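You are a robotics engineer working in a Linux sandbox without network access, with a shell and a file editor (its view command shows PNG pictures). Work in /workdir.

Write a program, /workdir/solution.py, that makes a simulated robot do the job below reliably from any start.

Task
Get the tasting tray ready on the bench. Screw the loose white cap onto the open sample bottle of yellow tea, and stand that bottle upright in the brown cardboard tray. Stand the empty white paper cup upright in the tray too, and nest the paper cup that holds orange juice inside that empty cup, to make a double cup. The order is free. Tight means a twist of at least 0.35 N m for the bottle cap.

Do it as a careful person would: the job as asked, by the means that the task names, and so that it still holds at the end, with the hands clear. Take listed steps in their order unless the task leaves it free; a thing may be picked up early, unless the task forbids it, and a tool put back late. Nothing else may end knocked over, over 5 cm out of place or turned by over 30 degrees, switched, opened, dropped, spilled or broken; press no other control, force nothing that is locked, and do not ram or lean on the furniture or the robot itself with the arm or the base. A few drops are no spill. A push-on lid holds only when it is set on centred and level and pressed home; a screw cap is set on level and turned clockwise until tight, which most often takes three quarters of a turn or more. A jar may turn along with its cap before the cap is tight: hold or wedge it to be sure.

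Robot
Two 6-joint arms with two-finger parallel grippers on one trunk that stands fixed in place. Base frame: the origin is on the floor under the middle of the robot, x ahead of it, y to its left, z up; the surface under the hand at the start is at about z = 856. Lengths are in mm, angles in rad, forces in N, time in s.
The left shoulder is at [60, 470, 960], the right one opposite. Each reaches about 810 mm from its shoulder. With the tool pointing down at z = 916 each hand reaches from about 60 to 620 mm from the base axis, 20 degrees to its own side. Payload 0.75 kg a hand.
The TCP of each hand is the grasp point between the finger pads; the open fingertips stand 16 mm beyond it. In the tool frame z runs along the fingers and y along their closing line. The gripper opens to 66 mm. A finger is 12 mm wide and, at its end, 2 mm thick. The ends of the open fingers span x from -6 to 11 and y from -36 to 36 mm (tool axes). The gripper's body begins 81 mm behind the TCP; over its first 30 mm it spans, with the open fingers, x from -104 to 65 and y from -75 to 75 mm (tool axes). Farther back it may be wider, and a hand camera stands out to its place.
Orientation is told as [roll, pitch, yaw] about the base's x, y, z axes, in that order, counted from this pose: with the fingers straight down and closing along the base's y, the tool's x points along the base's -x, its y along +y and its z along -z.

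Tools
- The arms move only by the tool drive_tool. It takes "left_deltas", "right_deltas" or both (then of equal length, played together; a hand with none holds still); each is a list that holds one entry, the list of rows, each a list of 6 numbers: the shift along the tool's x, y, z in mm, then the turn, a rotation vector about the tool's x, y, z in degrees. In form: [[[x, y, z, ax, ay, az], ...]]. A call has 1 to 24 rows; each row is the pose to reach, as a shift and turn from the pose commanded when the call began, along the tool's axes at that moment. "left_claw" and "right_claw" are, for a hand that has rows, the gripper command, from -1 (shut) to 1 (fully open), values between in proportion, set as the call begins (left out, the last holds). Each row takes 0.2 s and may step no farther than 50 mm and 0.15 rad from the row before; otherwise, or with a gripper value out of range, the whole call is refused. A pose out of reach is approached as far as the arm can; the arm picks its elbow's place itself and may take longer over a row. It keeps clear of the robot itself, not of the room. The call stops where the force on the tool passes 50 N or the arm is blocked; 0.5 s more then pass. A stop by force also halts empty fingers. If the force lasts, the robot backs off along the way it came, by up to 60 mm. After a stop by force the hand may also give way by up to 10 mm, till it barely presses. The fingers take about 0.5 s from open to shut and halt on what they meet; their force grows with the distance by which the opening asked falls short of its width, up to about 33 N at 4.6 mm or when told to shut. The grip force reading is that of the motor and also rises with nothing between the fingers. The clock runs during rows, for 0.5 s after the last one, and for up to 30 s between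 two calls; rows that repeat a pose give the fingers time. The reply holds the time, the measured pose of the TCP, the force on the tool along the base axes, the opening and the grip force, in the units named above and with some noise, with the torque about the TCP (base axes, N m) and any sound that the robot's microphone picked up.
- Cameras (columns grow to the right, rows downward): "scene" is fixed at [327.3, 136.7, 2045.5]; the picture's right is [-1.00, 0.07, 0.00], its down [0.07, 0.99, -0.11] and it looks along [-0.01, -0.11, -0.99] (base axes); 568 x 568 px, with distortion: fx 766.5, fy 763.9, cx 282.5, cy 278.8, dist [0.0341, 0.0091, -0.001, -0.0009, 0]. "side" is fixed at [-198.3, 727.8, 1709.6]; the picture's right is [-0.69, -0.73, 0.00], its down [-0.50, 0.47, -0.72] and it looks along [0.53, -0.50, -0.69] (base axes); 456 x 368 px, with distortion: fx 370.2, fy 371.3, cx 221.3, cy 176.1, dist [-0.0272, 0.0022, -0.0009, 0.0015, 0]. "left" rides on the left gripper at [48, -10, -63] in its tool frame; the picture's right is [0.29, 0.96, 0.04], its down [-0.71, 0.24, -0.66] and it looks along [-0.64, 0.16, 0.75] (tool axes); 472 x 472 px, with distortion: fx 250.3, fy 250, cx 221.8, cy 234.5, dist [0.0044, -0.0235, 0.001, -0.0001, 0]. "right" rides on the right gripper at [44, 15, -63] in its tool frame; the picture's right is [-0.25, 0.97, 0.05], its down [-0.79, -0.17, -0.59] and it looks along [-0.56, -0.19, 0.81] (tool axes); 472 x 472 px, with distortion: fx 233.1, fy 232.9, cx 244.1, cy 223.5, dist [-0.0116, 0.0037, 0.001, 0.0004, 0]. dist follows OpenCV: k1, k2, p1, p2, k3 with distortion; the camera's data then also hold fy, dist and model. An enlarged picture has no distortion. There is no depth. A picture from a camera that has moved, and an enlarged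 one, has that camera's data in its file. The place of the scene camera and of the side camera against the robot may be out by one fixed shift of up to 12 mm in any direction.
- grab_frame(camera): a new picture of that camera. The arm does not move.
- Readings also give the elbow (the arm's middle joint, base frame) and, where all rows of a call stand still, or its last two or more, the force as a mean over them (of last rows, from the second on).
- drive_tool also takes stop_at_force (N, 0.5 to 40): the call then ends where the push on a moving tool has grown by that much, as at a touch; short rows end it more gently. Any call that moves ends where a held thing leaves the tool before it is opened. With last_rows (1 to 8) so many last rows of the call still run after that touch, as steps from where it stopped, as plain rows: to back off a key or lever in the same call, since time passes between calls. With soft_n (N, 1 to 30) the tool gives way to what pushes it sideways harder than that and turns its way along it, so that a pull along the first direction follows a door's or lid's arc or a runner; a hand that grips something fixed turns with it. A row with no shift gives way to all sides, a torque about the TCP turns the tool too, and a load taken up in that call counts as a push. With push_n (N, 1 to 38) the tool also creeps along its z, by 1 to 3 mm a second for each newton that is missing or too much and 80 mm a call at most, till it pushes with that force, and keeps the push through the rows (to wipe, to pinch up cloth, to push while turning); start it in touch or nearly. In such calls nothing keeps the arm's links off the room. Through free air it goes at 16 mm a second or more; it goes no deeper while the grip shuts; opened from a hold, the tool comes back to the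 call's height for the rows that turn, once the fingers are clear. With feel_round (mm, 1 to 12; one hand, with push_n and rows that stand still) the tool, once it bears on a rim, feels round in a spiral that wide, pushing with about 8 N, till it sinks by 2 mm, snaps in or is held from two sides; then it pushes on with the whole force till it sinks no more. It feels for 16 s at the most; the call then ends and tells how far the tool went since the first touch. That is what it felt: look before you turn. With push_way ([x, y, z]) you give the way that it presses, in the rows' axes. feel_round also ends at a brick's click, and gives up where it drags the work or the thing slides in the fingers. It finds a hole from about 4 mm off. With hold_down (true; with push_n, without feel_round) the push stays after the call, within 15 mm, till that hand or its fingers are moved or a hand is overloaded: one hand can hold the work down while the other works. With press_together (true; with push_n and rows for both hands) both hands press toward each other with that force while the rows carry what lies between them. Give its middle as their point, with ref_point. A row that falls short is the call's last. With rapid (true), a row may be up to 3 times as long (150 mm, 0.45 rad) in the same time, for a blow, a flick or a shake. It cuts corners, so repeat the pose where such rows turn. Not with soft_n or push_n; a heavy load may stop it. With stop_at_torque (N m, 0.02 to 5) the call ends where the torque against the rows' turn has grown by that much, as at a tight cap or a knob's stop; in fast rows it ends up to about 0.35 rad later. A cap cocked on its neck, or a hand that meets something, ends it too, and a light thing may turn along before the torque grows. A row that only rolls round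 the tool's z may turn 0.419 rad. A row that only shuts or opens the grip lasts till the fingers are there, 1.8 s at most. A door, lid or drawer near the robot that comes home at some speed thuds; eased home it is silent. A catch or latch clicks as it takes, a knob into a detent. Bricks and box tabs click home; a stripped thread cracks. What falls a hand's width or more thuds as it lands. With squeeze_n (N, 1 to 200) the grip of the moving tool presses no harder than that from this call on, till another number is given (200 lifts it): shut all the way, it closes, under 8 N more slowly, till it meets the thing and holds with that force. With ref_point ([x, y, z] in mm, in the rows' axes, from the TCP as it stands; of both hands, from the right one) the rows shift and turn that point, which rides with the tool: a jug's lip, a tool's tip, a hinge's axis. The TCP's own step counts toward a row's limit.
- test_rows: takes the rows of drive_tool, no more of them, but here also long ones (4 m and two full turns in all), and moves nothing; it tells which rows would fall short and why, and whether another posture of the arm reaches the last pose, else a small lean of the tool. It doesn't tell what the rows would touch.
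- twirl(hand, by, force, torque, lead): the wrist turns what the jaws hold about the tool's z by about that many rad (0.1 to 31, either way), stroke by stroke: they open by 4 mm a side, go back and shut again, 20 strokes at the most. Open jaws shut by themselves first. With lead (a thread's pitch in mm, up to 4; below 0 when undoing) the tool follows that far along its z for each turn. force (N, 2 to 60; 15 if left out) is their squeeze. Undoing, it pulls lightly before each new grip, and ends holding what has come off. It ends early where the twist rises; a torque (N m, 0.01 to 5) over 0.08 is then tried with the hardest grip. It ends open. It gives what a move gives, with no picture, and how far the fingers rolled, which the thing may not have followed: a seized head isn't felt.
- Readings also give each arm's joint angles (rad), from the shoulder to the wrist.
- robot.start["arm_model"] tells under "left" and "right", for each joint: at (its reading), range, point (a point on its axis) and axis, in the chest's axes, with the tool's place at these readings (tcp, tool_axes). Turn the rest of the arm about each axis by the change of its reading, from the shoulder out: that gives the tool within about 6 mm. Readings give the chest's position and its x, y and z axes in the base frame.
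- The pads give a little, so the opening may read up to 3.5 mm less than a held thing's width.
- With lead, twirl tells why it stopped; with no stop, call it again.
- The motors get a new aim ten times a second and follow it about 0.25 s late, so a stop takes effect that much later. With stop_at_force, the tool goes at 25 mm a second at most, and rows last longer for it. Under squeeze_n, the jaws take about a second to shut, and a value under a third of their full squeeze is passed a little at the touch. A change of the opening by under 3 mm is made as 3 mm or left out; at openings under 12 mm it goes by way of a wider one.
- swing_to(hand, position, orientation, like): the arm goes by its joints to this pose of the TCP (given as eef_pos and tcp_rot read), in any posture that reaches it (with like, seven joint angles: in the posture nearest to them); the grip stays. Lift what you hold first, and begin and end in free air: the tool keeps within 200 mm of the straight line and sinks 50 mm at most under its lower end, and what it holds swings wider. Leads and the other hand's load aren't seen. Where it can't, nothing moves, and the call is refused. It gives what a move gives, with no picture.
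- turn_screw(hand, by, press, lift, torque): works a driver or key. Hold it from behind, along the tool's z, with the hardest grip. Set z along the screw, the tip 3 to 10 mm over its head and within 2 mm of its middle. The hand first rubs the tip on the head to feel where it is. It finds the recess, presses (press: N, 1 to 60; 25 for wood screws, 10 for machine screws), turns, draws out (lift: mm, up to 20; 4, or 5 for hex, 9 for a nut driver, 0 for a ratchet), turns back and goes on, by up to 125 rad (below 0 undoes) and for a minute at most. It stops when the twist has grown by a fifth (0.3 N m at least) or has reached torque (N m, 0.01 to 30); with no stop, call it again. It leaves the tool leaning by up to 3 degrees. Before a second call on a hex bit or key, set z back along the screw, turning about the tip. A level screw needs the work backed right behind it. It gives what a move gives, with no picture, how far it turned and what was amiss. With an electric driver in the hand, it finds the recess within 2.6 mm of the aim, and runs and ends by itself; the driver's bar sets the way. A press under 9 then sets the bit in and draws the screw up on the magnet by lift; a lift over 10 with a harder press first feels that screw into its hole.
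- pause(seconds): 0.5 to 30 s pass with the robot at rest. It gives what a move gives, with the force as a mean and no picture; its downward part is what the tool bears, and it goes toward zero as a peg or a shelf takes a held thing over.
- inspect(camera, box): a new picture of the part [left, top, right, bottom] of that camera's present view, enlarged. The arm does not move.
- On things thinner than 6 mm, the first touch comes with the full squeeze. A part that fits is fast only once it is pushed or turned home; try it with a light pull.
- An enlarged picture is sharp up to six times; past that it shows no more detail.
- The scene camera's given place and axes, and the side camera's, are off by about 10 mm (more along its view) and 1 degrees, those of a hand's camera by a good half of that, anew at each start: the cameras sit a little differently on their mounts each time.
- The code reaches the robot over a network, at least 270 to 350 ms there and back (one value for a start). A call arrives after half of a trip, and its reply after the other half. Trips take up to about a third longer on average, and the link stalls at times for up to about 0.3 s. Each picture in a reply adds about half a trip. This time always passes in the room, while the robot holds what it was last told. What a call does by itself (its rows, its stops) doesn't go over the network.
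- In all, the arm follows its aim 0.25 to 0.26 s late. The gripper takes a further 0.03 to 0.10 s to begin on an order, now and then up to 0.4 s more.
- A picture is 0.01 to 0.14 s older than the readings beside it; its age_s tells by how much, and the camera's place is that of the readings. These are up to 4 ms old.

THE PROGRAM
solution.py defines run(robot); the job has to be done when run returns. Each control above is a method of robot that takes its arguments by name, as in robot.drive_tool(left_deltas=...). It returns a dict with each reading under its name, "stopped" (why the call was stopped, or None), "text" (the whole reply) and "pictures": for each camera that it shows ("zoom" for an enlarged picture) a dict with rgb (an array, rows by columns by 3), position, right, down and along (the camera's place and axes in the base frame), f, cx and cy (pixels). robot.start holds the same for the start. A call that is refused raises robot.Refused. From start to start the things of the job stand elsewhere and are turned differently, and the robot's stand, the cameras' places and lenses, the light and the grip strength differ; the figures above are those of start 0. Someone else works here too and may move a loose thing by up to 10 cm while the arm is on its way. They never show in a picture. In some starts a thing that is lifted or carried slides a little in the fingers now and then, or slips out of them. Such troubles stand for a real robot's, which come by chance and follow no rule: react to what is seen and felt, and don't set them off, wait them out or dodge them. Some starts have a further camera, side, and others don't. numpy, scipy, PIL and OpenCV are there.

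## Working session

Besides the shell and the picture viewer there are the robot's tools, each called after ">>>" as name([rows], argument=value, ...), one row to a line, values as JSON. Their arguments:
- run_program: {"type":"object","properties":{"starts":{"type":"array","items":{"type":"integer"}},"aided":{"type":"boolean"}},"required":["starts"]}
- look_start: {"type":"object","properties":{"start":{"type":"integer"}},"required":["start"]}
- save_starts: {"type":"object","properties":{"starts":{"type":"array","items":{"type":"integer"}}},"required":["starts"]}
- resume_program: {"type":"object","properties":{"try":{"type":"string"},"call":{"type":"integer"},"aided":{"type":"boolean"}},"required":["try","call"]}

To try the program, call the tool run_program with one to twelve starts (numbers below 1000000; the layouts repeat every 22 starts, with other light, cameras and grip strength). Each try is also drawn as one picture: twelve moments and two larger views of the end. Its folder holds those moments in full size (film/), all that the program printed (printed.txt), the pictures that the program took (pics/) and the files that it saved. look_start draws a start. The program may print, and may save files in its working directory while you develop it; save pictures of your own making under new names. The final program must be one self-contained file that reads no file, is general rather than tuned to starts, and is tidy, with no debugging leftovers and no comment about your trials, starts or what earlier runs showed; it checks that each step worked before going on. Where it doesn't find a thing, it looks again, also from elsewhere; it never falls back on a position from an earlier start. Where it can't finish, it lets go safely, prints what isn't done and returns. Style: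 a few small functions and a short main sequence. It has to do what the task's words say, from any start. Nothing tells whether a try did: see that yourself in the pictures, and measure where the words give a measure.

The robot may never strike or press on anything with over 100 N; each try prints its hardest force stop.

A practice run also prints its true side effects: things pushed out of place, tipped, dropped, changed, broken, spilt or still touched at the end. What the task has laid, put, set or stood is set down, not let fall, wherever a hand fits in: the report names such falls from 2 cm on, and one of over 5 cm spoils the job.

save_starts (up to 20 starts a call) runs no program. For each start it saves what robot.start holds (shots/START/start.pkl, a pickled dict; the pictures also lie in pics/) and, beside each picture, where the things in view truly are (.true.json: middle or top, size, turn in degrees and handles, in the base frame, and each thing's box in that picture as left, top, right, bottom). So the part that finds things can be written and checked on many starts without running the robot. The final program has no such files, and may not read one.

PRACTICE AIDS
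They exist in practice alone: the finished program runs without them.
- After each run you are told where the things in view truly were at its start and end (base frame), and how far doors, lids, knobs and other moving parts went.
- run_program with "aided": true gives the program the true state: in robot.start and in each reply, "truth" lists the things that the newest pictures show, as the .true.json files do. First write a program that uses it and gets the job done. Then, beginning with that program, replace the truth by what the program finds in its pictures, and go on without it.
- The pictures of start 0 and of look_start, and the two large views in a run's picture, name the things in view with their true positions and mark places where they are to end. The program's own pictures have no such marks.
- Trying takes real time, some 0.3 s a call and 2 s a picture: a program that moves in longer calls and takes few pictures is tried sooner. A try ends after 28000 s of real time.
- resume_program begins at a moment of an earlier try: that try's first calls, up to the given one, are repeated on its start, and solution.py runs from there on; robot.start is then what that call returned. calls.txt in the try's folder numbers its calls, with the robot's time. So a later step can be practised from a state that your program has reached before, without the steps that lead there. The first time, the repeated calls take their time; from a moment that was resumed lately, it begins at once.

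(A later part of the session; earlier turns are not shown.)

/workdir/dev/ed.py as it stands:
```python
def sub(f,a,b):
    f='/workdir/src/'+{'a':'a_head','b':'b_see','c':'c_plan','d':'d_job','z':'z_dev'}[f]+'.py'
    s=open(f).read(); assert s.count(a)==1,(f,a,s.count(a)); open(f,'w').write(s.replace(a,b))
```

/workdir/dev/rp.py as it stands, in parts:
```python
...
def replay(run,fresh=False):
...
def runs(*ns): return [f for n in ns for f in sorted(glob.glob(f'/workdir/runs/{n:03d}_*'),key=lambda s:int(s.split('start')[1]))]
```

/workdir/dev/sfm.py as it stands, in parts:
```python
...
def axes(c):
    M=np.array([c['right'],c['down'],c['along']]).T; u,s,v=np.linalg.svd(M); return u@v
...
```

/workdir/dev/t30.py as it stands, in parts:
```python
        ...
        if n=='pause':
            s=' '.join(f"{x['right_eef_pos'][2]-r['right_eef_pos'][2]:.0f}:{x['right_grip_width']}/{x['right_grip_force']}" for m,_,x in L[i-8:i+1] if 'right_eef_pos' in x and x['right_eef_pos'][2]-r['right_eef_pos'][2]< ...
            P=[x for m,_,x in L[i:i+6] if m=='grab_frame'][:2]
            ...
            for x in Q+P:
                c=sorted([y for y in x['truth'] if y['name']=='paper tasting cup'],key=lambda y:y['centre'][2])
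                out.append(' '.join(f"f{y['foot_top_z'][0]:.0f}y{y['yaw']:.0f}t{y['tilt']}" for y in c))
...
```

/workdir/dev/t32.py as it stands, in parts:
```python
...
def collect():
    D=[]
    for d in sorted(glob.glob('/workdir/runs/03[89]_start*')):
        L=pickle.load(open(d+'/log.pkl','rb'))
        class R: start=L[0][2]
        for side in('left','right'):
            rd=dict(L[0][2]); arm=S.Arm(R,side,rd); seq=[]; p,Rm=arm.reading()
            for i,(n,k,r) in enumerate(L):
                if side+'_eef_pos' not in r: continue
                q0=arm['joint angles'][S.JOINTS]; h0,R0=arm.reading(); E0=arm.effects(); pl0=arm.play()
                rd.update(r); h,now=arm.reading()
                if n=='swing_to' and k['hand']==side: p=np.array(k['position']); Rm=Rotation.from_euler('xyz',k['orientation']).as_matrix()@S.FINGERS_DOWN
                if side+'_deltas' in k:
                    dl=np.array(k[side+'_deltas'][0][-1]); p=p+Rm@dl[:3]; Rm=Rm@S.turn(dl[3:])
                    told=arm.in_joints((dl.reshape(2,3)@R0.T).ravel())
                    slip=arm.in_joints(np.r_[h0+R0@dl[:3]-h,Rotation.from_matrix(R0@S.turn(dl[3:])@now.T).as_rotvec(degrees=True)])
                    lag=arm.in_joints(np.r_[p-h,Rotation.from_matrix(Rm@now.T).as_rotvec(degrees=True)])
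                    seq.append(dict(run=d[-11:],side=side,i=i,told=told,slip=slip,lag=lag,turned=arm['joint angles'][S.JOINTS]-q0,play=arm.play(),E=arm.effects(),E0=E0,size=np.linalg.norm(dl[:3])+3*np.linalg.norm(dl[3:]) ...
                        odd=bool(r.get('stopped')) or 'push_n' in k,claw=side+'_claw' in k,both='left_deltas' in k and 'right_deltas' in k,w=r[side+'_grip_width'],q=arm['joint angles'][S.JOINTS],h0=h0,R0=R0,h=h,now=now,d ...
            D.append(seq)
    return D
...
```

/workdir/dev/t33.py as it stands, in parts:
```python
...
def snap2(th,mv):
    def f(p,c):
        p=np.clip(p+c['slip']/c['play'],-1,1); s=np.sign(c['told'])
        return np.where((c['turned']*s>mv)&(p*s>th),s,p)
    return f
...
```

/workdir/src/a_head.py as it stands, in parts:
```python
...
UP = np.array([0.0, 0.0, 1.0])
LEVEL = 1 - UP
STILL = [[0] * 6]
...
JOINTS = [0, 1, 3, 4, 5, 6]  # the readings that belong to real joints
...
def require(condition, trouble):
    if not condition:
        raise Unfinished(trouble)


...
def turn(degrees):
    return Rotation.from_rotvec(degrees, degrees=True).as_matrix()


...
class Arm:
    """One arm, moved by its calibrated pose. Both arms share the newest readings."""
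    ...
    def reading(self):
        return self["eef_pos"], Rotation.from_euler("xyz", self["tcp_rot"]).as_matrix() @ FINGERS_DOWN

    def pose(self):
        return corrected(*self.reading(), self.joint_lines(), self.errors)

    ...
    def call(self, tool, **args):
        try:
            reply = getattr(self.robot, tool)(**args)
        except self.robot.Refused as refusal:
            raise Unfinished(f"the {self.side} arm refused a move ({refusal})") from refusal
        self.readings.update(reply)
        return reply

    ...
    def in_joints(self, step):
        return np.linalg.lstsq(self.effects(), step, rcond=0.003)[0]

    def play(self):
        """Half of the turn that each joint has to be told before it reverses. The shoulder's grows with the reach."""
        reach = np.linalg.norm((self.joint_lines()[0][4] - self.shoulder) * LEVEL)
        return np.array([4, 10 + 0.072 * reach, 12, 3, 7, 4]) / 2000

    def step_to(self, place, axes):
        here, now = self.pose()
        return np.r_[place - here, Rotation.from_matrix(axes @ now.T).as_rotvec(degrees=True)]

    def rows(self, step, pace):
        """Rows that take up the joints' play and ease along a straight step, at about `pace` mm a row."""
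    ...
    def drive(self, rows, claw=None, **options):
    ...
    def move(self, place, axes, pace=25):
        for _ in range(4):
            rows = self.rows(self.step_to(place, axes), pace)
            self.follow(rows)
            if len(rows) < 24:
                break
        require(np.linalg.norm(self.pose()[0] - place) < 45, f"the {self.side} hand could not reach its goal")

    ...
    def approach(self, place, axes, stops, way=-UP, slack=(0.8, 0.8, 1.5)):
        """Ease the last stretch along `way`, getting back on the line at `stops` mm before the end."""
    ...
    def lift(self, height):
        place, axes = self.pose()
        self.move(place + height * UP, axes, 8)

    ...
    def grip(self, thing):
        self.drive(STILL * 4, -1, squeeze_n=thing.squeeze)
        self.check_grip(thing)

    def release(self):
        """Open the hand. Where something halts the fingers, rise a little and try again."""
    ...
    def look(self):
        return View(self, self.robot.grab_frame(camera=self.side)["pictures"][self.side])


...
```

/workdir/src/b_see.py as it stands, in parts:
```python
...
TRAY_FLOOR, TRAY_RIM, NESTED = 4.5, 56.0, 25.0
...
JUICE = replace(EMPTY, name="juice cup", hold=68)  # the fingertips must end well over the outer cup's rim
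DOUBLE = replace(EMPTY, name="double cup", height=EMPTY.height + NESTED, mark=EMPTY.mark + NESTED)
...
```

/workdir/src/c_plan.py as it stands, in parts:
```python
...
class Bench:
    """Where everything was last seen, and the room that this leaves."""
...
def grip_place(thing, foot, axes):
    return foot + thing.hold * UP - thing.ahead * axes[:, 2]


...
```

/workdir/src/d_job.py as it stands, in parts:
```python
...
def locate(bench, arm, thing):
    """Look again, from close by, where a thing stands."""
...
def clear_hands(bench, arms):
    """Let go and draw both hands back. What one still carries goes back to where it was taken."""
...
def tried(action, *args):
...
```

```bash
cd /workdir && cat >> dev/t33.py <<'E'
print()
rule=snap2(-2,.004)
for seq in D:
    p=np.zeros(6); hist=[]
    for c in seq:
        if c['size']<70 and not c['odd'] and not c['claw'] and not c['both']:
            x=p*c['play']+c['slip']+c['turned']; pred=x-np.clip(x,-c['play'],c['play'])
            e=c['E'][:3]@(c['turned']-pred)
            if e[2]<-4.5: print(c['run'],c['side'],c['i'],'e %.1f'%e[2],'w',c['w'],'p',p[1:3],'told',c['told'][1:3]*1000,'turned',c['turned'][1:3]*1000,'play %.0f'%(c['play'][1]*1000),'lag',[int(h['lag'][1]*1000) for h in hist[-4:]+[c]],'prev',hist[-1]['turned'][1:3]*1000,int(hist[-1]['size']))
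        if not c['both']: p=rule(p,c)
        hist.append(c)
E
python dev/t33.py | tail -n +12
```

```text
038_start66 left 113 e -4.5 w 65.9 p [-1. -1.] told [ -0.9 -65.4] turned [  0. -51.] play 20 lag [3, -38, -27, -27, -28] prev [0. 0.] 0
038_start66 left 253 e -6.6 w 50.2 p [0.9 0.7] told [-57.4 -71. ] turned [-18. -52.] play 17 lag [-9, -10, -6, -9, -46] prev [4. 0.] 0
038_start66 right 51 e -5.0 w 46.7 p [-1.  1.] told [69.8 14.4] turned [32. 17.] play 23 lag [-19, -13, 13, -29, 12] prev [ -7. 184.] 43
038_start68 left 201 e -6.9 w 66.0 p [-1.  1.] told [87.3  4. ] turned [50. 12.] play 23 lag [-16, 7, 0, -38, 0] prev [-63. 473.] 111
038_start68 left 275 e -7.4 w 53.0 p [ 1. -0.] told [-72.9 -70.1] turned [-35. -52.] play 16 lag [-28, -22, -30, -30, -65] prev [0. 5.] 0
038_start69 left 124 e -6.4 w 65.9 p [-0.  1.] told [34.8 43.4] turned [21. 52.] play 21 lag [-19, 11, -25, -2, 8] prev [  0. 204.] 76
038_start69 right 51 e -6.0 w 44.3 p [-1.  1.] told [76.   1.1] turned [38.  3.] play 23 lag [-20, 14, 9, -25, 13] prev [-14. 180.] 38
038_start69 right 166 e -5.5 w 65.9 p [-1.  1.] told [ 188.2 -188.2] turned [ 146. -152.] play 22 lag [-2, 19, 9, -39, -5] prev [-25.  -2.] 48
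038_start72 left 103 e -4.9 w 66.1 p [-0.  1.] told [32.1 40.2] turned [14. 49.] play 21 lag [-2, 3, -35, -13, 2] prev [  0. 214.] 76
038_start72 left 140 e -4.8 w 38.5 p [-1.  -0.2] told [ 53.1 -15.3] turned [32.  2.] play 14 lag [-9, -46, -45, -12, 7] prev [-882.  642.] 405
038_start72 left 202 e -4.9 w 52.8 p [ 0.8 -1. ] told [-75.6 -59.6] turned [-44. -46.] play 17 lag [-12, -17, -18, -18, -49] prev [0. 0.] 0
038_start72 right 54 e -5.3 w 47.2 p [-1.  1.] told [75.9  4. ] turned [38.  6.] play 23 lag [-13, 3, 2, -32, 6] prev [ -7. 176.] 39
038_start72 right 145 e -8.5 w 65.8 p [-1. -1.] told [ 189.4 -169.4] turned [ 143. -136.] play 22 lag [-13, 14, 9, -42, -2] prev [  0. -42.] 50
038_start73 left 143 e -5.0 w 54.7 p [0.9 0.6] told [-46.6 -79.8] turned [ -5. -64.] play 18 lag [10, 10, 13, 11, -31] prev [4. 1.] 0
038_start73 left 231 e -6.1 w 53.4 p [1.  0.2] told [-76.9 -67.7] turned [-40. -56.] play 16 lag [-28, -31, -32, -33, -60] prev [0. 7.] 0
038_start73 left 238 e -5.7 w 53.4 p [-1.  1.] told [74.5  9.3] turned [37. 15.] play 22 lag [-36, -203, -208, -233, -195] prev [ -4. 161.] 35
038_start73 right 60 e -10.3 w 51.0 p [-1.  1.] told [88.5 -4.8] turned [54.  4.] play 23 lag [-9, 5, 3, -22, 8] prev [-12. 187.] 42
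038_start74 left 132 e -6.7 w 52.5 p [1.  0.3] told [-57.7 -90.8] turned [ -9. -73.] play 22 lag [0, -2, -2, -1, -55] prev [0. 1.] 0
038_start74 left 220 e -7.5 w 53.3 p [ 0.9 -0.9] told [-78.9 -57. ] turned [-40. -44.] play 17 lag [-17, -16, -19, -21, -55] prev [ 0. -2.] 0
038_start76 left 112 e -6.1 w 51.3 p [1.  0.7] told [-57.1 -91.5] turned [ -7. -75.] play 22 lag [0, 0, -1, -1, -55] prev [-1.  1.] 0
038_start76 left 201 e -6.7 w 50.6 p [0.9 1. ] told [-73.6 -76.7] turned [-35. -59.] play 15 lag [-55, -55, -60, -61, -91] prev [0. 0.] 0
038_start76 left 207 e -6.0 w 50.6 p [-1.  1.] told [74.3  5.3] turned [36. 12.] play 22 lag [-91, -65, -20, -74, -39] prev [ -7. 197.] 47
038_start76 right 58 e -6.3 w 45.8 p [-1.  1.] told [74.3 13.8] turned [37. 22.] play 23 lag [-24, 5, 4, -29, 8] prev [-18. 178.] 41
038_start79 left 180 e -5.2 w 53.2 p [0.8 1. ] told [-62.  -83.3] turned [-21. -65.] play 19 lag [4, 7, 8, 5, -39] prev [1. 0.] 0
038_start79 left 274 e -5.9 w 55.2 p [1.  0.4] told [-65.8 -73.6] turned [-26. -51.] play 18 lag [-86, -54, -61, -61, -94] prev [0. 3.] 0
038_start81 left 136 e -5.2 w 53.8 p [1.  0.3] told [-61.2 -84.6] turned [-20. -65.] play 20 lag [7, 6, 6, 7, -35] prev [0. 2.] 0
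038_start81 left 230 e -7.2 w 54.0 p [0.9 0.7] told [-74.9 -72.5] turned [-35. -54.] play 17 lag [-7, -12, -19, -19, -53] prev [2. 0.] 0
038_start81 right 54 e -5.6 w 46.8 p [-1.  1.] told [77.2  1.1] turned [37.  7.] play 23 lag [-13, -17, 6, -29, 9] prev [ -9. 211.] 49
038_start81 right 173 e -6.3 w 65.7 p [-1.  1.] told [ 181.7 -184.7] turned [ 141. -154.] play 22 lag [-6, 17, 8, -40, -8] prev [-42.  17.] 54
038_start82 left 208 e -8.3 w 65.9 p [-0.9  1. ] told [86.1 15.2] turned [61. 19.] play 21 lag [1, -4, -26, -25, -3] prev [0. 6.] 5
038_start82 left 269 e -5.0 w 38.4 p [-1.  1.] told [ 128.4 -121.2] turned [ 91. -98.] play 22 lag [-8, -50, -40, -40, -6] prev [-140.  245.] 45
038_start82 left 316 e -5.0 w 56.1 p [1.  0.8] told [-74.2 -72.1] turned [-35. -56.] play 17 lag [-56, -39, -43, -43, -72] prev [0. 0.] 0
038_start82 left 323 e -5.1 w 56.1 p [-1.  1.] told [70.2  9.8] turned [31. 14.] play 23 lag [-35, 91, 101, 13, 40] prev [-12. 199.] 42
038_start85 left 238 e -8.8 w 65.5 p [0.4 1. ] told [25.8 17.8] turned [24. 25.] play 23 lag [-36, -26, -25, -5, -5] prev [-2. 42.] 28
038_start85 left 299 e -4.7 w 38.5 p [-1.  1.] told [ 83.2 -86.1] turned [ 42. -59.] play 21 lag [0, -4, -10, -43, -3] prev [-120.  216.] 48
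038_start87 left 181 e -6.2 w 66.0 p [-1.  1.] told [76.4 22. ] turned [44. 28.] play 21 lag [-8, 3, 0, -30, 2] prev [ -7. 225.] 59
039_start68 left 104 e -6.3 w 55.2 p [1.  0.5] told [-60.8 -84.6] turned [-14. -72.] play 19 lag [1, 1, 3, 3, -45] prev [0. 2.] 0
039_start68 left 120 e -4.7 w 66.0 p [-1.  1.] told [93.2 -4.1] turned [54.  0.] play 23 lag [-34, -4, -5, -39, -1] prev [-44. 405.] 99
039_start68 left 195 e -5.8 w 55.4 p [1.  0.5] told [-71.4 -76.9] turned [-35. -58.] play 16 lag [-46, -45, -55, -55, -83] prev [0. 2.] 0
039_start79 left 100 e -4.7 w 53.2 p [1. 1.] told [-62.4 -82.9] turned [-21. -64.] play 19 lag [6, 5, 7, 6, -37] prev [2. 0.] 0
039_start79 right 58 e -5.2 w 66.1 p [-1.  1.] told [50.7  1.6] turned [18.  7.] play 20 lag [7, 8, -32, -19, 13] prev [-372.  692.] 223
039_start80 left 107 e -5.8 w 53.6 p [0.9 0.7] told [ -52.3 -101. ] turned [ -2. -84.] play 23 lag [-12, 0, -2, -2, -55] prev [0. 2.] 0
039_start80 left 123 e -7.1 w 66.0 p [-1.  1.] told [92.8 -5.7] turned [54.  6.] play 23 lag [-30, -2, -8, -40, -2] prev [-61. 422.] 94
039_start80 left 206 e -7.0 w 53.6 p [1. 1.] told [-76.4 -72.3] turned [-40. -49.] play 16 lag [-14, -20, -27, -26, -58] prev [0. 2.] 0
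039_start80 right 84 e -9.0 w 47.6 p [1. 1.] told [  1.8 -59.2] turned [ 12. -37.] play 22 lag [-4, -2, -1, 14, 3] prev [30.  7.] 29
039_start82 left 157 e -5.0 w 38.4 p [-1.  1.] told [ 138.1 -120.6] turned [ 103. -101.] play 22 lag [-4, -6, -7, -37, -5] prev [-155.  222.] 53
039_start82 left 199 e -5.4 w 53.8 p [0.8 1. ] told [-78.2 -69.5] turned [-46. -47.] play 17 lag [-79, -85, -79, -82, -113] prev [ 2. -1.] 0
039_start82 right 143 e -7.0 w 65.9 p [-1. -1.] told [ 186. -129.] turned [ 150. -101.] play 19 lag [-2, 14, 12, -26, -3] prev [-30.  -9.] 54
039_start84 left 109 e -5.3 w 54.5 p [0.8 1. ] told [-62.5 -82.8] turned [-19. -68.] play 19 lag [13, 11, 15, 12, -33] prev [2. 0.] 0
039_start84 left 196 e -6.6 w 55.8 p [1.  0.2] told [-74.6 -66.9] turned [-34. -52.] play 17 lag [-34, -41, -42, -43, -76] prev [0. 7.] 0
039_start84 right 54 e -6.4 w 49.0 p [-1.  1.] told [69.3 13.2] turned [37. 16.] play 22 lag [-15, 8, 6, -29, 4] prev [-11. 180.] 46
039_start84 right 142 e -5.4 w 66.0 p [-1.  1.] told [ 201.2 -203.7] turned [ 157. -171.] play 22 lag [-9, 14, -2, -43, -6] prev [-61.  71.] 51
039_start85 left 194 e -5.4 w 38.2 p [-1.  1.] told [ 137.4 -111.2] turned [ 98. -82.] play 21 lag [-1, -2, -8, -30, 4] prev [-166.  229.] 57
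039_start85 right 179 e -6.1 w 65.9 p [-1.  1.] told [ 176.6 -166.8] turned [ 138. -140.] play 22 lag [-8, 12, 10, -31, -9] prev [-45.  66.] 50
039_start87 left 225 e -4.9 w 54.6 p [ 0.9 -1. ] told [-60.9 -73.8] turned [-19. -63.] play 21 lag [1, 0, -1, -1, -50] prev [ 0. -1.] 0
039_start87 left 320 e -4.6 w 54.0 p [1.  0.3] told [-67.8 -74.4] turned [-35. -57.] play 16 lag [-28, -31, -38, -40, -67] prev [0. 5.] 0
039_start87 right 111 e -5.5 w 49.5 p [0.9 0.5] told [-82.3 -53. ] turned [-42. -37.] play 20 lag [16, 16, 16, 14, -26] prev [2. 4.] 0
```

```bash
cd /workdir && cat > dev/t34.py <<'E'
exec(open('/workdir/dev/rp.py').read())
# hand lean/tilt at each picture while a cup is held, against the true cup
for run in runs(int(sys.argv[1])):
    if len(sys.argv)>2 and run.split('start')[1] not in sys.argv[2:]: continue
    L,arms,V=replay(run); right=arms[1]; print(run[-11:])
    for v in V:
        if v.arm is right and 40<v.rd['right_grip_width']<58 and v.rd['right_grip_force']<10:
            right.readings=v.rd; p,R=right.pose()
            c=min([x for x in v.truth if x['name']=='paper tasting cup'],key=lambda x:np.linalg.norm(x['centre']-p))
            lean=np.degrees(np.arcsin(R[2,1])); tilt=np.degrees(np.arccos(-R[2,2]))
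            print('  ',v.n,'lean %.1f tilt %.1f'%(lean,tilt),'cup t',c['tilt'],'hand-cup',p-c['centre'],'q',right['joint angles'][4:],'w',v.rd['right_grip_width'])
E
python dev/t34.py 39 87 82 85
```

```text
039_start82
   45 lean 0.0 tilt 35.1 cup t 0 hand-cup [-5.7 -5.9 26. ] q [-0.4  0.4  0.6] w 47.5
   47 lean 0.4 tilt 35.5 cup t 1 hand-cup [-5.5 -6.1 26.1] q [-0.3  0.5  0.6] w 45.8
   50 lean 0.5 tilt 33.4 cup t 2 hand-cup [-2.9 -7.  26.5] q [ 0.1  0.9 -0. ] w 45.8
   56 lean 0.1 tilt 35.1 cup t 0 hand-cup [-4.5 -6.1 27.2] q [ 0.   0.6 -0. ] w 45.8
   72 lean 0.1 tilt 39.9 cup t 0 hand-cup [-6.7 -6.  33.4] q [-0.   0.2  0. ] w 48.5
   74 lean 0.2 tilt 39.8 cup t 0 hand-cup [-7.2 -6.6 33.2] q [0.  0.3 0. ] w 47.2
   76 lean -0.0 tilt 39.5 cup t 0 hand-cup [-4.9 -7.  33.3] q [ 0.2  0.7 -0.2] w 47.5
   78 lean -0.1 tilt 39.6 cup t 0 hand-cup [-4.6 -6.8 33.7] q [ 0.2  0.7 -0.2] w 47.5
   87 lean -0.1 tilt 39.7 cup t 0 hand-cup [-4.1 -6.7 34.1] q [ 0.   0.6 -0. ] w 47.5
039_start85
   45 lean 0.1 tilt 15.1 cup t 0 hand-cup [ 6.7 -2.4 25.5] q [ 0.3  1.  -1.1] w 44.6
   47 lean -0.3 tilt 15.5 cup t 1 hand-cup [ 7.1 -3.2 25.9] q [ 0.3  1.1 -1. ] w 42.5
   50 lean -0.9 tilt 17.3 cup t 3 hand-cup [ 5.8 -3.7 25.9] q [ 0.2  1.2 -0.4] w 42.5
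   57 lean -0.2 tilt 15.3 cup t 0 hand-cup [ 7.2 -2.7 26.4] q [ 0.2  1.  -0.4] w 42.5
   75 lean 0.1 tilt 14.7 cup t 0 hand-cup [ 7.3 -3.  34.2] q [ 0.1  0.9 -0.1] w 48.6
   77 lean -0.3 tilt 15.0 cup t 1 hand-cup [ 7.7 -2.8 35.1] q [ 0.1  1.  -0.1] w 43.6
   79 lean -0.6 tilt 14.3 cup t 1 hand-cup [ 7.9 -2.2 34.4] q [ 0.1  1.3 -0.2] w 43.6
   81 lean -0.2 tilt 15.2 cup t 1 hand-cup [ 7.1 -3.4 34. ] q [ 0.1  1.3 -0.2] w 43.6
   90 lean 0.0 tilt 14.9 cup t 0 hand-cup [ 7.5 -2.8 34.3] q [ 0.1  1.1 -0.1] w 43.6
039_start87
   86 lean 0.0 tilt 34.1 cup t 1 hand-cup [-3.3 -0.6 26.3] q [ 0.1  0.3 -0.1] w 49.1
   88 lean 0.0 tilt 34.3 cup t 1 hand-cup [-3.3 -0.1 27.2] q [ 0.1  0.4 -0.1] w 49.1
   92 lean -0.1 tilt 34.8 cup t 4 hand-cup [-3.1  3.3 23.5] q [ 0.   0.9 -0. ] w 46.8
   97 lean 0.0 tilt 35.1 cup t 4 hand-cup [-2.8  3.7 23.3] q [ 0.   0.7 -0. ] w 46.7
   110 lean -0.0 tilt 45.2 cup t 0 hand-cup [-4.   0.5 31.9] q [-0.8  0.3  1. ] w 49.5
   112 lean 0.1 tilt 44.0 cup t 0 hand-cup [-3.8 -0.  32.5] q [-0.6  0.4  0.8] w 49.5
   115 lean 0.1 tilt 44.4 cup t 3 hand-cup [-5.2  0.5 31.9] q [ 0.2  0.6 -0.3] w 49.8
   117 lean 0.2 tilt 44.9 cup t 4 hand-cup [-6.6  0.2 31.8] q [ 0.2  0.6 -0.3] w 49.9
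   131 lean -0.1 tilt 44.7 cup t 9 hand-cup [-7.9 -4.6 34.2] q [ 0.   0.5 -0. ] w 53.4
```

```bash
cd /workdir/dev && cat x.sh b.sh && python - <<'E'
from ed import sub
sub('a','''    def step_to(self, place, axes):
        here, now = self.pose()
        return np.r_[place - here, Rotation.from_matrix(axes @ now.T).as_rotvec(degrees=True)]
''','''    def step_to(self, place, axes, start=None):
        here, now = start or self.pose()
        return np.r_[place - here, Rotation.from_matrix(axes @ now.T).as_rotvec(degrees=True)]
''')
sub('a','''        before, told = self["joint angles"], (np.reshape(rows[-1], (2, 3)) @ self.reading()[1].T).ravel()
        reply = self.call("drive_tool", **options)
        turned, told = (self["joint angles"] - before)[JOINTS], self.in_joints(told)
        self.pull = np.where(np.abs(turned) > 0.0025, np.sign(told), np.clip(self.pull + told / self.play(), -1, 1))
        return reply
''','''        before, (here, axes) = self["joint angles"], self.reading()
        shift, spin = np.reshape(rows[-1], (2, 3)) @ axes.T
        reply = self.call("drive_tool", **options)
        told = np.sign(self.in_joints(np.r_[shift, spin]))
        followed = told * (self["joint angles"] - before)[JOINTS] > 0.004
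        short = self.in_joints(self.step_to(here + shift, turn(spin) @ axes, self.reading()))
        self.pull = np.where(followed, told, np.clip(self.pull + short / self.play(), -1, 1))
        return reply
''')
E
cat > e18.py <<'E'
def cups(arm):
    arm.look(); T=arm.robot.log[-1][2]['truth']; return sorted([x for x in T if x['name']=='paper tasting cup'],key=lambda x:x['centre'][2])
def run(robot):
    readings, bench = dict(robot.start), Bench()
    left,right=arms=[Arm(robot, side, readings) for side in ("left", "right")]
    rng=np.random.default_rng(int(abs(robot.start['right_eef_pos'][0]*1000+robot.start['left_eef_pos'][1]*10)))
    for _ in range(3):
        if tried(look_around,bench,arms,0) and tried(double_cups,bench,left,right): break
        clear_hands(bench,arms)
    out=[]
    def moving(a,b): return np.linalg.norm(np.subtract(b[-1]['centre'],a[-1]['centre'])[:2])>2.5 or abs((b[0]['yaw']-a[0]['yaw']+180)%360-180)>5 or b[0]['tilt']>1
    try:
      b=cups(right); off=bench.feet[DOUBLE]-np.r_[b[-1]['centre'][:2],0]; R=right.pose()[1]
      for cycle in range(20):
        require(b[-1]['tilt']<15 and len(b)==2,'TIP')
        bench.feet[DOUBLE]=off+np.r_[b[-1]['centre'][:2],0]; foot=locate(bench,right,DOUBLE)
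        right.approach(grip_place(JUICE,foot+NESTED*UP,R),R,(22,8))
        right.grip(JUICE); base=right.pose()[0]; right.lift(30); right.load=JUICE
        c=cups(right)
        if c[0]['centre'][2]>b[0]['centre'][2]+8: stuck=True; shift=np.zeros(3)
        else: stuck=False; shift=np.subtract(c[0]['centre'],b[0]['centre'])*LEVEL
        dz=rng.choice([1,4,7]); tl=rng.choice([0,2,4]); ang=rng.uniform(0,6.28); style=rng.integers(2); xy=np.r_[rng.normal(0,1.2,2),0]
        if stuck: dz,tl,xy=1,0,0*xy
        A=turn(tl*np.array([np.cos(ang),np.sin(ang),0]))@R; n0=len(robot.log)
        right.approach(base+shift+xy+dz*UP,A,(14,6),slack=(1.5,1.5,1))
        right.call('pause',seconds=10)
        sig=[(r['right_grip_width'],r['right_grip_force']) for n,k,r in robot.log[n0:]]
        s0=cups(right)
        if style:
            for w in np.arange(right['grip_width']+4,63,3.2): right.drive(STILL*6,w/33-1)
        right.release(); s1=cups(right) if style else None
        right.move(base+55*UP,R,8); s2=cups(right); right.call('pause',seconds=2); b=cups(right)
        hop=moving(s2,b)
        out.append(dict(dz=dz,tl=tl,ang=ang,style=style,xy=xy,stuck=stuck,sig=sig,s0=s0,s1=s1,s2=s2,s3=b,hop=hop,n=n0)); _pk.dump(out,open('cycles.pkl','wb'))
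        if hop: right.call('pause',seconds=20); b=cups(right); out[-1]['end']=b; _pk.dump(out,open('cycles.pkl','wb'))
    except Unfinished as e: print(e)
    print(len(out),'cycles',sum(o['hop'] for o in out),'hops')
E
cd .. && sh dev/x.sh e18.py && python -c "import solution"
```

```text
# x.sh experiment.py : build a dev program
cd /workdir; cat src/[a-y]_*.py dev/h.py dev/$1 src/z_dev.py > solution.py; python -c "exec(open('solution.py').read())"
cd /workdir; cat src/[a-z]_*.py > solution.py; python -c "exec(open('solution.py').read())"
```

>>> run_program(starts=[41,38,87,63,35,43,44,48], aided=true)

```text
start 41: the program ran to its end; ended at 786 s after 415 calls; force stops 0; side effects: none; picture: runs/040_start41/film.png
truly, at the start (base frame, mm): tea sample bottle middle [498.0, 171.0, 942.0], turned -78.0 degrees; delivery tray top [448.0, -122.0, 873.0], turned -13.0 degrees; paper tasting cup middle [416.0, -241.0, 902.0], turned -99.0 degrees; paper tasting cup middle [327.0, -366.0, 902.0], turned 50.0 degrees; cardboard delivery tray middle [448.0, -122.0, 898.0], turned -13.0 degrees; bottle cap middle [414.0, 34.0, 877.0], turned -82.0 degrees; bottle cap middle [720.0, 589.0, 1066.0], turned -81.0 degrees; bottle cap middle [690.0, 492.0, 1061.0], turned -106.0 degrees; peach tea bottle middle [720.0, 589.0, 970.0], turned -81.0 degrees; orange juice bottle middle [690.0, 492.0, 967.0], turned -106.0 degrees; delivery card middle [605.0, -301.0, 869.0], turned -77.0 degrees; stationery drawer middle [411.0, 8.0, 742.0], slid to 0.0 (shut 0.0, open 330.0); spares drawer middle [371.0, -383.0, 742.0], slid to 0.0 (shut 0.0, open 330.0); bottle cap middle [719.0, 388.0, 1066.0], turned -96.0 degrees
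truly, at the end (base frame, mm): tea sample bottle middle [498.0, 171.0, 942.0], turned -78.0 degrees; delivery tray top [440.0, -135.0, 873.0], turned -13.0 degrees; paper tasting cup middle [418.0, -165.0, 911.0], turned -76.0 degrees; paper tasting cup middle [413.0, -175.0, 932.0], turned 100.0 degrees; cardboard delivery tray middle [440.0, -135.0, 898.0], turned -13.0 degrees; bottle cap middle [414.0, 34.0, 877.0], turned -82.0 degrees; delivery card middle [605.0, -301.0, 869.0], turned -77.0 degrees; stationery drawer middle [411.0, 8.0, 742.0], slid to 0.0 (shut 0.0, open 330.0); kitchen scale tare button middle [733.0, -223.0, 887.0], slid to -0.0 (shut 0.0, open 2.0); spares drawer middle [371.0, -383.0, 742.0], slid to 0.0 (shut 0.0, open 330.0); sponge middle [564.0, -518.0, 885.0]; tag drawer middle [451.0, 399.0, 742.0], slid to 0.0 (shut 0.0, open 330.0); kitchen scale middle [835.0, -228.0, 877.0], turned -125.0 degrees
truly, parts that move: stationery drawer slides from 0 (shut) to 330 (open) mm: 0 at the start, 0 to 0 on the way, 0 at the end; spares drawer slides from 0 (shut) to 330 (open) mm: 0 at the start, 0 to 0 on the way, 0 at the end; tag drawer slides from 0 (shut) to 330 (open) mm: 0 at the start, 0 to 0 on the way, 0 at the end; kitchen scale tare button slides from 0 (shut) to 2 (open) mm: -0 at the start, -0 to -0 on the way, -0 at the end; power button slides from 0 (shut) to 3 (open) mm: -0 at the start, -0 to -0 on the way, -0 at the end; print button slides from 0 (shut) to 3 (open) mm: -0 at the start, -0 to -0 on the way, -0 at the end
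TIP
13 cycles 1 hops

start 38: the program ran to its end; ended at 412 s after 214 calls; force stops 0; side effects: cup tipped; cup tipped; spilled 4 ml or g; something was spilt; picture: runs/040_start38/film.png
truly, at the start (base frame, mm): tea sample bottle middle [481.0, 246.0, 940.0], turned 25.0 degrees; delivery tray top [524.0, 44.0, 871.0], turned 3.0 degrees; paper tasting cup middle [431.0, -138.0, 900.0], turned 176.0 degrees; paper tasting cup middle [404.0, -234.0, 900.0], turned -23.0 degrees; bottle cap middle [391.0, 232.0, 875.0], turned -34.0 degrees; cardboard delivery tray middle [524.0, 44.0, 895.0], turned 3.0 degrees; stationery drawer middle [435.0, 144.0, 740.0], slid to 0.0 (shut 0.0, open 330.0); spares drawer middle [481.0, -247.0, 740.0], slid to 0.0 (shut 0.0, open 330.0)
truly, at the end (base frame, mm): tea sample bottle middle [481.0, 246.0, 940.0], turned 25.0 degrees; delivery tray top [523.0, 44.0, 871.0], turned 3.0 degrees; paper tasting cup middle [462.0, 26.0, 895.0], turned -109.0 degrees; paper tasting cup middle [486.0, 22.0, 898.0], turned 51.0 degrees; cardboard delivery tray middle [523.0, 44.0, 895.0], turned 3.0 degrees; bottle cap middle [391.0, 232.0, 875.0], turned -34.0 degrees; delivery card middle [660.0, -136.0, 867.0], turned -88.0 degrees; stationery drawer middle [435.0, 144.0, 740.0], slid to 0.0 (shut 0.0, open 330.0); kitchen scale tare button middle [808.0, -36.0, 886.0], slid to -0.0 (shut 0.0, open 2.0); spares drawer middle [481.0, -247.0, 740.0], slid to 0.0 (shut 0.0, open 330.0); tag drawer middle [390.0, 535.0, 740.0], slid to 0.0 (shut 0.0, open 330.0); sponge middle [669.0, -350.0, 883.0]
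truly, parts that move: stationery drawer slides from 0 (shut) to 330 (open) mm: 0 at the start, 0 to 0 on the way, 0 at the end; spares drawer slides from 0 (shut) to 330 (open) mm: 0 at the start, 0 to 0 on the way, 0 at the end; tag drawer slides from 0 (shut) to 330 (open) mm: 0 at the start, 0 to 0 on the way, 0 at the end; kitchen scale tare button slides from 0 (shut) to 2 (open) mm: -0 at the start, -0 to -0 on the way, -0 at the end; power button slides from 0 (shut) to 3 (open) mm: -0 at the start, -0 to -0 on the way, -0 at the end
TIP
5 cycles 1 hops

start 87: the program ran to its end; ended at 1124 s after 641 calls; force stops 0; side effects: spilled 4 ml or g; delivery tray was pushed out of place; something was spilt; picture: runs/040_start87/film.png
truly, at the start (base frame, mm): tea sample bottle middle [535.0, 302.0, 930.0], turned 136.0 degrees; delivery tray top [455.0, 90.0, 861.0], turned -1.0 degrees; paper tasting cup middle [379.0, -209.0, 890.0], turned 162.0 degrees; paper tasting cup middle [469.0, -111.0, 890.0], turned -98.0 degrees; bottle cap middle [587.0, 699.0, 1049.0], turned -98.0 degrees; bottle cap middle [603.0, 800.0, 1054.0], turned -73.0 degrees; cardboard delivery tray middle [455.0, 90.0, 884.0], turned -1.0 degrees; orange juice bottle middle [587.0, 699.0, 956.0], turned -98.0 degrees; peach tea bottle middle [603.0, 800.0, 958.0], turned -73.0 degrees; bottle cap middle [631.0, 601.0, 1054.0], turned -88.0 degrees; oolong tea bottle middle [631.0, 601.0, 958.0], turned -88.0 degrees; delivery card middle [614.0, -73.0, 857.0], turned -78.0 degrees; tag drawer middle [364.0, 573.0, 731.0], slid to 0.0 (shut 0.0, open 330.0); spares drawer middle [398.0, -213.0, 731.0], slid to 0.0 (shut 0.0, open 330.0); bottle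 cap middle [338.0, 297.0, 865.0], turned -48.0 degrees; kitchen scale tare button middle [652.0, 30.0, 876.0], slid to -0.0 (shut 0.0, open 2.0)
truly, at the end (base frame, mm): tea sample bottle middle [535.0, 302.0, 930.0], turned 136.0 degrees; delivery tray top [419.0, 53.0, 861.0], turned 4.0 degrees; paper tasting cup middle [360.0, 9.0, 894.0], turned 123.0 degrees; paper tasting cup middle [360.0, 9.0, 919.0], turned 178.0 degrees; cardboard delivery tray middle [419.0, 53.0, 884.0], turned 4.0 degrees; bottle cap middle [338.0, 297.0, 865.0], turned -48.0 degrees; delivery card middle [614.0, -73.0, 857.0], turned -78.0 degrees; stationery drawer middle [381.0, 180.0, 731.0], slid to 0.0 (shut 0.0, open 330.0); kitchen scale tare button middle [652.0, 30.0, 876.0], slid to -0.0 (shut 0.0, open 2.0); spares drawer middle [398.0, -213.0, 731.0], slid to 0.0 (shut 0.0, open 330.0); kitchen scale middle [752.0, 7.0, 866.0], turned -136.0 degrees; bottle cap middle [631.0, 601.0, 1054.0], turned -88.0 degrees
truly, parts that move: tag drawer slides from 0 (shut) to 330 (open) mm: 0 at the start, 0 to 0 on the way, 0 at the end; spares drawer slides from 0 (shut) to 330 (open) mm: 0 at the start, 0 to 0 on the way, 0 at the end; kitchen scale tare button slides from 0 (shut) to 2 (open) mm: -0 at the start, -0 to -0 on the way, -0 at the end; stationery drawer slides from 0 (shut) to 330 (open) mm: 0 at the start, 0 to 0 on the way, 0 at the end; print button slides from 0 (shut) to 3 (open) mm: -0 at the start, -0 to -0 on the way, -0 at the end; power button slides from 0 (shut) to 3 (open) mm: -0 at the start, -0 to -0 on the way, -0 at the end; sticker roll lid turns from 0 (shut) to 105 (open) degrees: -0 at the start, -0 to -0 on the way, -0 at the end
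20 cycles 1 hops

start 63: the program ran to its end; ended at 1137 s after 603 calls; force stops 0; side effects: cup broken; picture: runs/040_start63/film.png
truly, at the start (base frame, mm): tea sample bottle middle [498.0, 171.0, 942.0], turned -78.0 degrees; delivery tray top [448.0, -122.0, 873.0], turned -13.0 degrees; paper tasting cup middle [416.0, -241.0, 902.0], turned -99.0 degrees; paper tasting cup middle [327.0, -366.0, 902.0], turned 50.0 degrees; cardboard delivery tray middle [448.0, -122.0, 898.0], turned -13.0 degrees; bottle cap middle [720.0, 589.0, 1066.0], turned -81.0 degrees; bottle cap middle [690.0, 492.0, 1061.0], turned -106.0 degrees; delivery card middle [605.0, -301.0, 869.0], turned -77.0 degrees; peach tea bottle middle [720.0, 589.0, 970.0], turned -81.0 degrees; orange juice bottle middle [690.0, 492.0, 967.0], turned -106.0 degrees; bottle cap middle [414.0, 34.0, 877.0], turned -82.0 degrees; spares drawer middle [371.0, -383.0, 742.0], slid to 0.0 (shut 0.0, open 330.0); sponge middle [564.0, -518.0, 885.0]; bottle cap middle [719.0, 388.0, 1066.0], turned -96.0 degrees
truly, at the end (base frame, mm): tea sample bottle middle [498.0, 171.0, 942.0], turned -78.0 degrees; delivery tray top [446.0, -125.0, 873.0], turned -12.0 degrees; paper tasting cup middle [454.0, -105.0, 906.0], turned -159.0 degrees; paper tasting cup middle [454.0, -105.0, 929.0], turned 17.0 degrees; cardboard delivery tray middle [446.0, -125.0, 898.0], turned -12.0 degrees; bottle cap middle [414.0, 34.0, 877.0], turned -82.0 degrees; delivery card middle [605.0, -301.0, 869.0], turned -77.0 degrees; stationery drawer middle [411.0, 8.0, 742.0], slid to 0.0 (shut 0.0, open 330.0); spares drawer middle [371.0, -383.0, 742.0], slid to 0.0 (shut 0.0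, open 330.0); kitchen scale middle [835.0, -228.0, 877.0], turned -125.0 degrees; tag drawer middle [451.0, 399.0, 742.0], slid to 0.0 (shut 0.0, open 330.0); sponge middle [564.0, -518.0, 885.0]
truly, parts that move: spares drawer slides from 0 (shut) to 330 (open) mm: 0 at the start, 0 to 0 on the way, 0 at the end; tag drawer slides from 0 (shut) to 330 (open) mm: 0 at the start, 0 to 0 on the way, 0 at the end; kitchen scale tare button slides from 0 (shut) to 2 (open) mm: -0 at the start, -0 to -0 on the way, -0 at the end; power button slides from 0 (shut) to 3 (open) mm: -0 at the start, -0 to -0 on the way, -0 at the end; stationery drawer slides from 0 (shut) to 330 (open) mm: 0 at the start, 0 to 0 on the way, 0 at the end; print button slides from 0 (shut) to 3 (open) mm: -0 at the start, -0 to -0 on the way, -0 at the end
20 cycles 0 hops

start 35: the program ran to its end; ended at 654 s after 343 calls; force stops 0; side effects: none; picture: runs/040_start35/film.png
truly, at the start (base frame, mm): tea sample bottle middle [461.0, 296.0, 937.0], turned -61.0 degrees; delivery tray top [460.0, 118.0, 868.0], turned 0.0 degrees; paper tasting cup middle [361.0, -103.0, 897.0], turned -177.0 degrees; paper tasting cup middle [332.0, -19.0, 897.0], turned -159.0 degrees; bottle cap middle [351.0, 245.0, 872.0], turned -126.0 degrees; cardboard delivery tray middle [460.0, 118.0, 893.0], turned 0.0 degrees; delivery card middle [576.0, 23.0, 864.0], turned -101.0 degrees; spares drawer middle [376.0, -147.0, 737.0], slid to 0.0 (shut 0.0, open 330.0); stationery drawer middle [389.0, 246.0, 737.0], slid to 0.0 (shut 0.0, open 330.0)
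truly, at the end (base frame, mm): tea sample bottle middle [461.0, 296.0, 937.0], turned -61.0 degrees; delivery tray top [460.0, 118.0, 868.0], turned 0.0 degrees; paper tasting cup middle [399.0, 75.0, 901.0], turned -146.0 degrees; paper tasting cup middle [399.0, 76.0, 926.0], turned -147.0 degrees; cardboard delivery tray middle [460.0, 118.0, 893.0], turned 0.0 degrees; bottle cap middle [351.0, 245.0, 872.0], turned -126.0 degrees; delivery card middle [576.0, 23.0, 864.0], turned -101.0 degrees; kitchen scale tare button middle [686.0, 8.0, 883.0], slid to -0.0 (shut 0.0, open 2.0); stationery drawer middle [389.0, 246.0, 737.0], slid to 0.0 (shut 0.0, open 330.0); kitchen scale middle [771.0, 65.0, 873.0], turned -89.0 degrees; spares drawer middle [376.0, -147.0, 737.0], slid to 0.0 (shut 0.0, open 330.0); power button middle [811.0, -125.0, 1015.0], slid to -0.0 (shut 0.0, open 3.0)
truly, parts that move: spares drawer slides from 0 (shut) to 330 (open) mm: 0 at the start, 0 to 0 on the way, 0 at the end; stationery drawer slides from 0 (shut) to 330 (open) mm: 0 at the start, 0 to 0 on the way, 0 at the end; print button slides from 0 (shut) to 3 (open) mm: -0 at the start, -0 to -0 on the way, -0 at the end; sticker roll lid turns from 0 (shut) to 105 (open) degrees: -0 at the start, -0 to -0 on the way, -0 at the end; power button slides from 0 (shut) to 3 (open) mm: -0 at the start, -0 to -0 on the way, -0 at the end; kitchen scale tare button slides from 0 (shut) to 2 (open) mm: -0 at the start, -0 to -0 on the way, -0 at the end
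the double cup is not where it was expected
10 cycles 0 hops

start 43: the program ran to its end; ended at 1057 s after 625 calls; force stops 0; side effects: none; picture: runs/040_start43/film.png
truly, at the start (base frame, mm): tea sample bottle middle [535.0, 302.0, 930.0], turned 136.0 degrees; delivery tray top [455.0, 90.0, 861.0], turned -1.0 degrees; paper tasting cup middle [379.0, -209.0, 890.0], turned 162.0 degrees; paper tasting cup middle [469.0, -111.0, 890.0], turned -98.0 degrees; bottle cap middle [587.0, 699.0, 1049.0], turned -98.0 degrees; bottle cap middle [603.0, 800.0, 1054.0], turned -73.0 degrees; cardboard delivery tray middle [455.0, 90.0, 884.0], turned -1.0 degrees; orange juice bottle middle [587.0, 699.0, 956.0], turned -98.0 degrees; peach tea bottle middle [603.0, 800.0, 958.0], turned -73.0 degrees; bottle cap middle [631.0, 601.0, 1054.0], turned -88.0 degrees; oolong tea bottle middle [631.0, 601.0, 958.0], turned -88.0 degrees; delivery card middle [614.0, -73.0, 857.0], turned -78.0 degrees; spares drawer middle [398.0, -213.0, 731.0], slid to 0.0 (shut 0.0, open 330.0); tag drawer middle [364.0, 573.0, 731.0], slid to 0.0 (shut 0.0, open 330.0); bottle cap middle [338.0, 297.0, 865.0], turned -48.0 degrees; kitchen scale tare button middle [652.0, 30.0, 876.0], slid to -0.0 (shut 0.0, open 2.0)
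truly, at the end (base frame, mm): tea sample bottle middle [535.0, 302.0, 930.0], turned 136.0 degrees; delivery tray top [452.0, 90.0, 861.0], turned -2.0 degrees; paper tasting cup middle [396.0, 94.0, 894.0], turned 157.0 degrees; paper tasting cup middle [396.0, 94.0, 918.0], turned -102.0 degrees; cardboard delivery tray middle [452.0, 90.0, 884.0], turned -2.0 degrees; bottle cap middle [338.0, 297.0, 865.0], turned -48.0 degrees; stationery drawer middle [381.0, 180.0, 731.0], slid to 0.0 (shut 0.0, open 330.0); kitchen scale tare button middle [652.0, 30.0, 876.0], slid to -0.0 (shut 0.0, open 2.0); delivery card middle [614.0, -73.0, 857.0], turned -78.0 degrees; kitchen scale middle [752.0, 7.0, 866.0], turned -136.0 degrees; spares drawer middle [398.0, -213.0, 731.0], slid to 0.0 (shut 0.0, open 330.0); bottle cap middle [829.0, 160.0, 998.0], turned -72.0 degrees; empty tea bottle middle [829.0, 160.0, 930.0], turned -72.0 degrees; bottle cap middle [631.0, 601.0, 1054.0], turned -88.0 degrees
truly, parts that move: spares drawer slides from 0 (shut) to 330 (open) mm: 0 at the start, 0 to 0 on the way, 0 at the end; tag drawer slides from 0 (shut) to 330 (open) mm: 0 at the start, 0 to 0 on the way, 0 at the end; kitchen scale tare button slides from 0 (shut) to 2 (open) mm: -0 at the start, -0 to -0 on the way, -0 at the end; stationery drawer slides from 0 (shut) to 330 (open) mm: 0 at the start, 0 to 0 on the way, 0 at the end; print button slides from 0 (shut) to 3 (open) mm: -0 at the start, -0 to -0 on the way, -0 at the end; power button slides from 0 (shut) to 3 (open) mm: -0 at the start, -0 to -0 on the way, -0 at the end; sticker roll lid turns from 0 (shut) to 105 (open) degrees: -0 at the start, -0 to -0 on the way, -0 at the end
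20 cycles 0 hops

start 44: the program ran to its end; ended at 580 s after 319 calls; force stops 0; side effects: cup tipped; cup tipped; spilled 6 ml or g; something was spilt; picture: runs/040_start44/film.png
truly, at the start (base frame, mm): tea sample bottle middle [491.0, 264.0, 929.0], turned -98.0 degrees; delivery tray top [467.0, 33.0, 861.0], turned -15.0 degrees; paper tasting cup middle [326.0, -186.0, 889.0], turned 69.0 degrees; paper tasting cup middle [495.0, -265.0, 889.0], turned 23.0 degrees; bottle cap middle [382.0, 214.0, 864.0], turned -98.0 degrees; cardboard delivery tray middle [467.0, 33.0, 886.0], turned -15.0 degrees; stationery drawer middle [385.0, 147.0, 730.0], slid to 0.0 (shut 0.0, open 330.0); delivery card middle [580.0, -132.0, 856.0], turned -71.0 degrees; spares drawer middle [376.0, -246.0, 730.0], slid to 0.0 (shut 0.0, open 330.0)
truly, at the end (base frame, mm): tea sample bottle middle [491.0, 264.0, 929.0], turned -98.0 degrees; delivery tray top [464.0, 31.0, 861.0], turned -16.0 degrees; paper tasting cup middle [453.0, -5.0, 885.0], turned -51.0 degrees; paper tasting cup middle [474.0, 9.0, 888.0], turned -52.0 degrees; cardboard delivery tray middle [464.0, 31.0, 886.0], turned -16.0 degrees; bottle cap middle [382.0, 214.0, 864.0], turned -98.0 degrees; delivery card middle [580.0, -133.0, 856.0], turned -70.0 degrees; stationery drawer middle [385.0, 147.0, 730.0], slid to 0.0 (shut 0.0, open 330.0); kitchen scale middle [730.0, -66.0, 865.0], turned -32.0 degrees; spares drawer middle [376.0, -246.0, 730.0], slid to 0.0 (shut 0.0, open 330.0); kitchen scale tare button middle [731.0, -168.0, 875.0], slid to -0.0 (shut 0.0, open 2.0); bottle cap middle [662.0, 551.0, 1054.0], turned -91.0 degrees; tag drawer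 middle [394.0, 540.0, 730.0], slid to 0.0 (shut 0.0, open 330.0)
truly, parts that move: stationery drawer slides from 0 (shut) to 330 (open) mm: 0 at the start, 0 to 0 on the way, 0 at the end; spares drawer slides from 0 (shut) to 330 (open) mm: 0 at the start, 0 to 0 on the way, 0 at the end; tag drawer slides from 0 (shut) to 330 (open) mm: 0 at the start, 0 to 0 on the way, 0 at the end; print button slides from 0 (shut) to 3 (open) mm: -0 at the start, -0 to -0 on the way, -0 at the end; kitchen scale tare button slides from 0 (shut) to 2 (open) mm: -0 at the start, -0 to -0 on the way, -0 at the end; power button slides from 0 (shut) to 3 (open) mm: -0 at the start, -0 to -0 on the way, -0 at the end; sticker roll lid turns from 0 (shut) to 105 (open) degrees: -0 at the start, -0 to -0 on the way, -0 at the end
TIP
8 cycles 1 hops

start 48: the program ran to its end; ended at 390 s after 209 calls; force stops 0; side effects: cup tipped; cup tipped; picture: runs/040_start48/film.png
truly, at the start (base frame, mm): tea sample bottle middle [461.0, 280.0, 932.0], turned -177.0 degrees; delivery tray top [435.0, 64.0, 863.0], turned 2.0 degrees; paper tasting cup middle [284.0, -220.0, 892.0], turned 67.0 degrees; paper tasting cup middle [502.0, -224.0, 892.0], turned -111.0 degrees; bottle cap middle [317.0, 207.0, 867.0], turned -54.0 degrees; cardboard delivery tray middle [435.0, 64.0, 888.0], turned 2.0 degrees; stationery drawer middle [353.0, 164.0, 733.0], slid to 0.0 (shut 0.0, open 330.0); delivery card middle [567.0, -93.0, 859.0], turned -76.0 degrees; spares drawer middle [340.0, -229.0, 733.0], slid to 0.0 (shut 0.0, open 330.0)
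truly, at the end (base frame, mm): tea sample bottle middle [461.0, 280.0, 932.0], turned -177.0 degrees; delivery tray top [433.0, 53.0, 863.0], turned 7.0 degrees; paper tasting cup middle [474.0, 806.0, 24.0], turned -85.0 degrees; paper tasting cup middle [732.0, 568.0, 24.0], turned -128.0 degrees; cardboard delivery tray middle [433.0, 53.0, 888.0], turned 7.0 degrees; bottle cap middle [317.0, 207.0, 867.0], turned -54.0 degrees; delivery card middle [567.0, -93.0, 859.0], turned -76.0 degrees; stationery drawer middle [353.0, 164.0, 733.0], slid to 0.0 (shut 0.0, open 330.0); kitchen scale tare button middle [707.0, -103.0, 878.0], slid to -0.0 (shut 0.0, open 2.0); spares drawer middle [340.0, -229.0, 733.0], slid to 0.0 (shut 0.0, open 330.0); bottle cap middle [635.0, 565.0, 1057.0], turned -92.0 degrees
truly, parts that move: stationery drawer slides from 0 (shut) to 330 (open) mm: 0 at the start, 0 to 0 on the way, 0 at the end; spares drawer slides from 0 (shut) to 330 (open) mm: 0 at the start, 0 to 0 on the way, 0 at the end; print button slides from 0 (shut) to 3 (open) mm: -0 at the start, -0 to -0 on the way, -0 at the end; sticker roll lid turns from 0 (shut) to 105 (open) degrees: -0 at the start, -0 to -0 on the way, -0 at the end; kitchen scale tare button slides from 0 (shut) to 2 (open) mm: -0 at the start, -0 to -0 on the way, -0 at the end; power button slides from 0 (shut) to 3 (open) mm: -0 at the start, -0 to -0 on the way, -0 at the end
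TIP
5 cycles 1 hops
```

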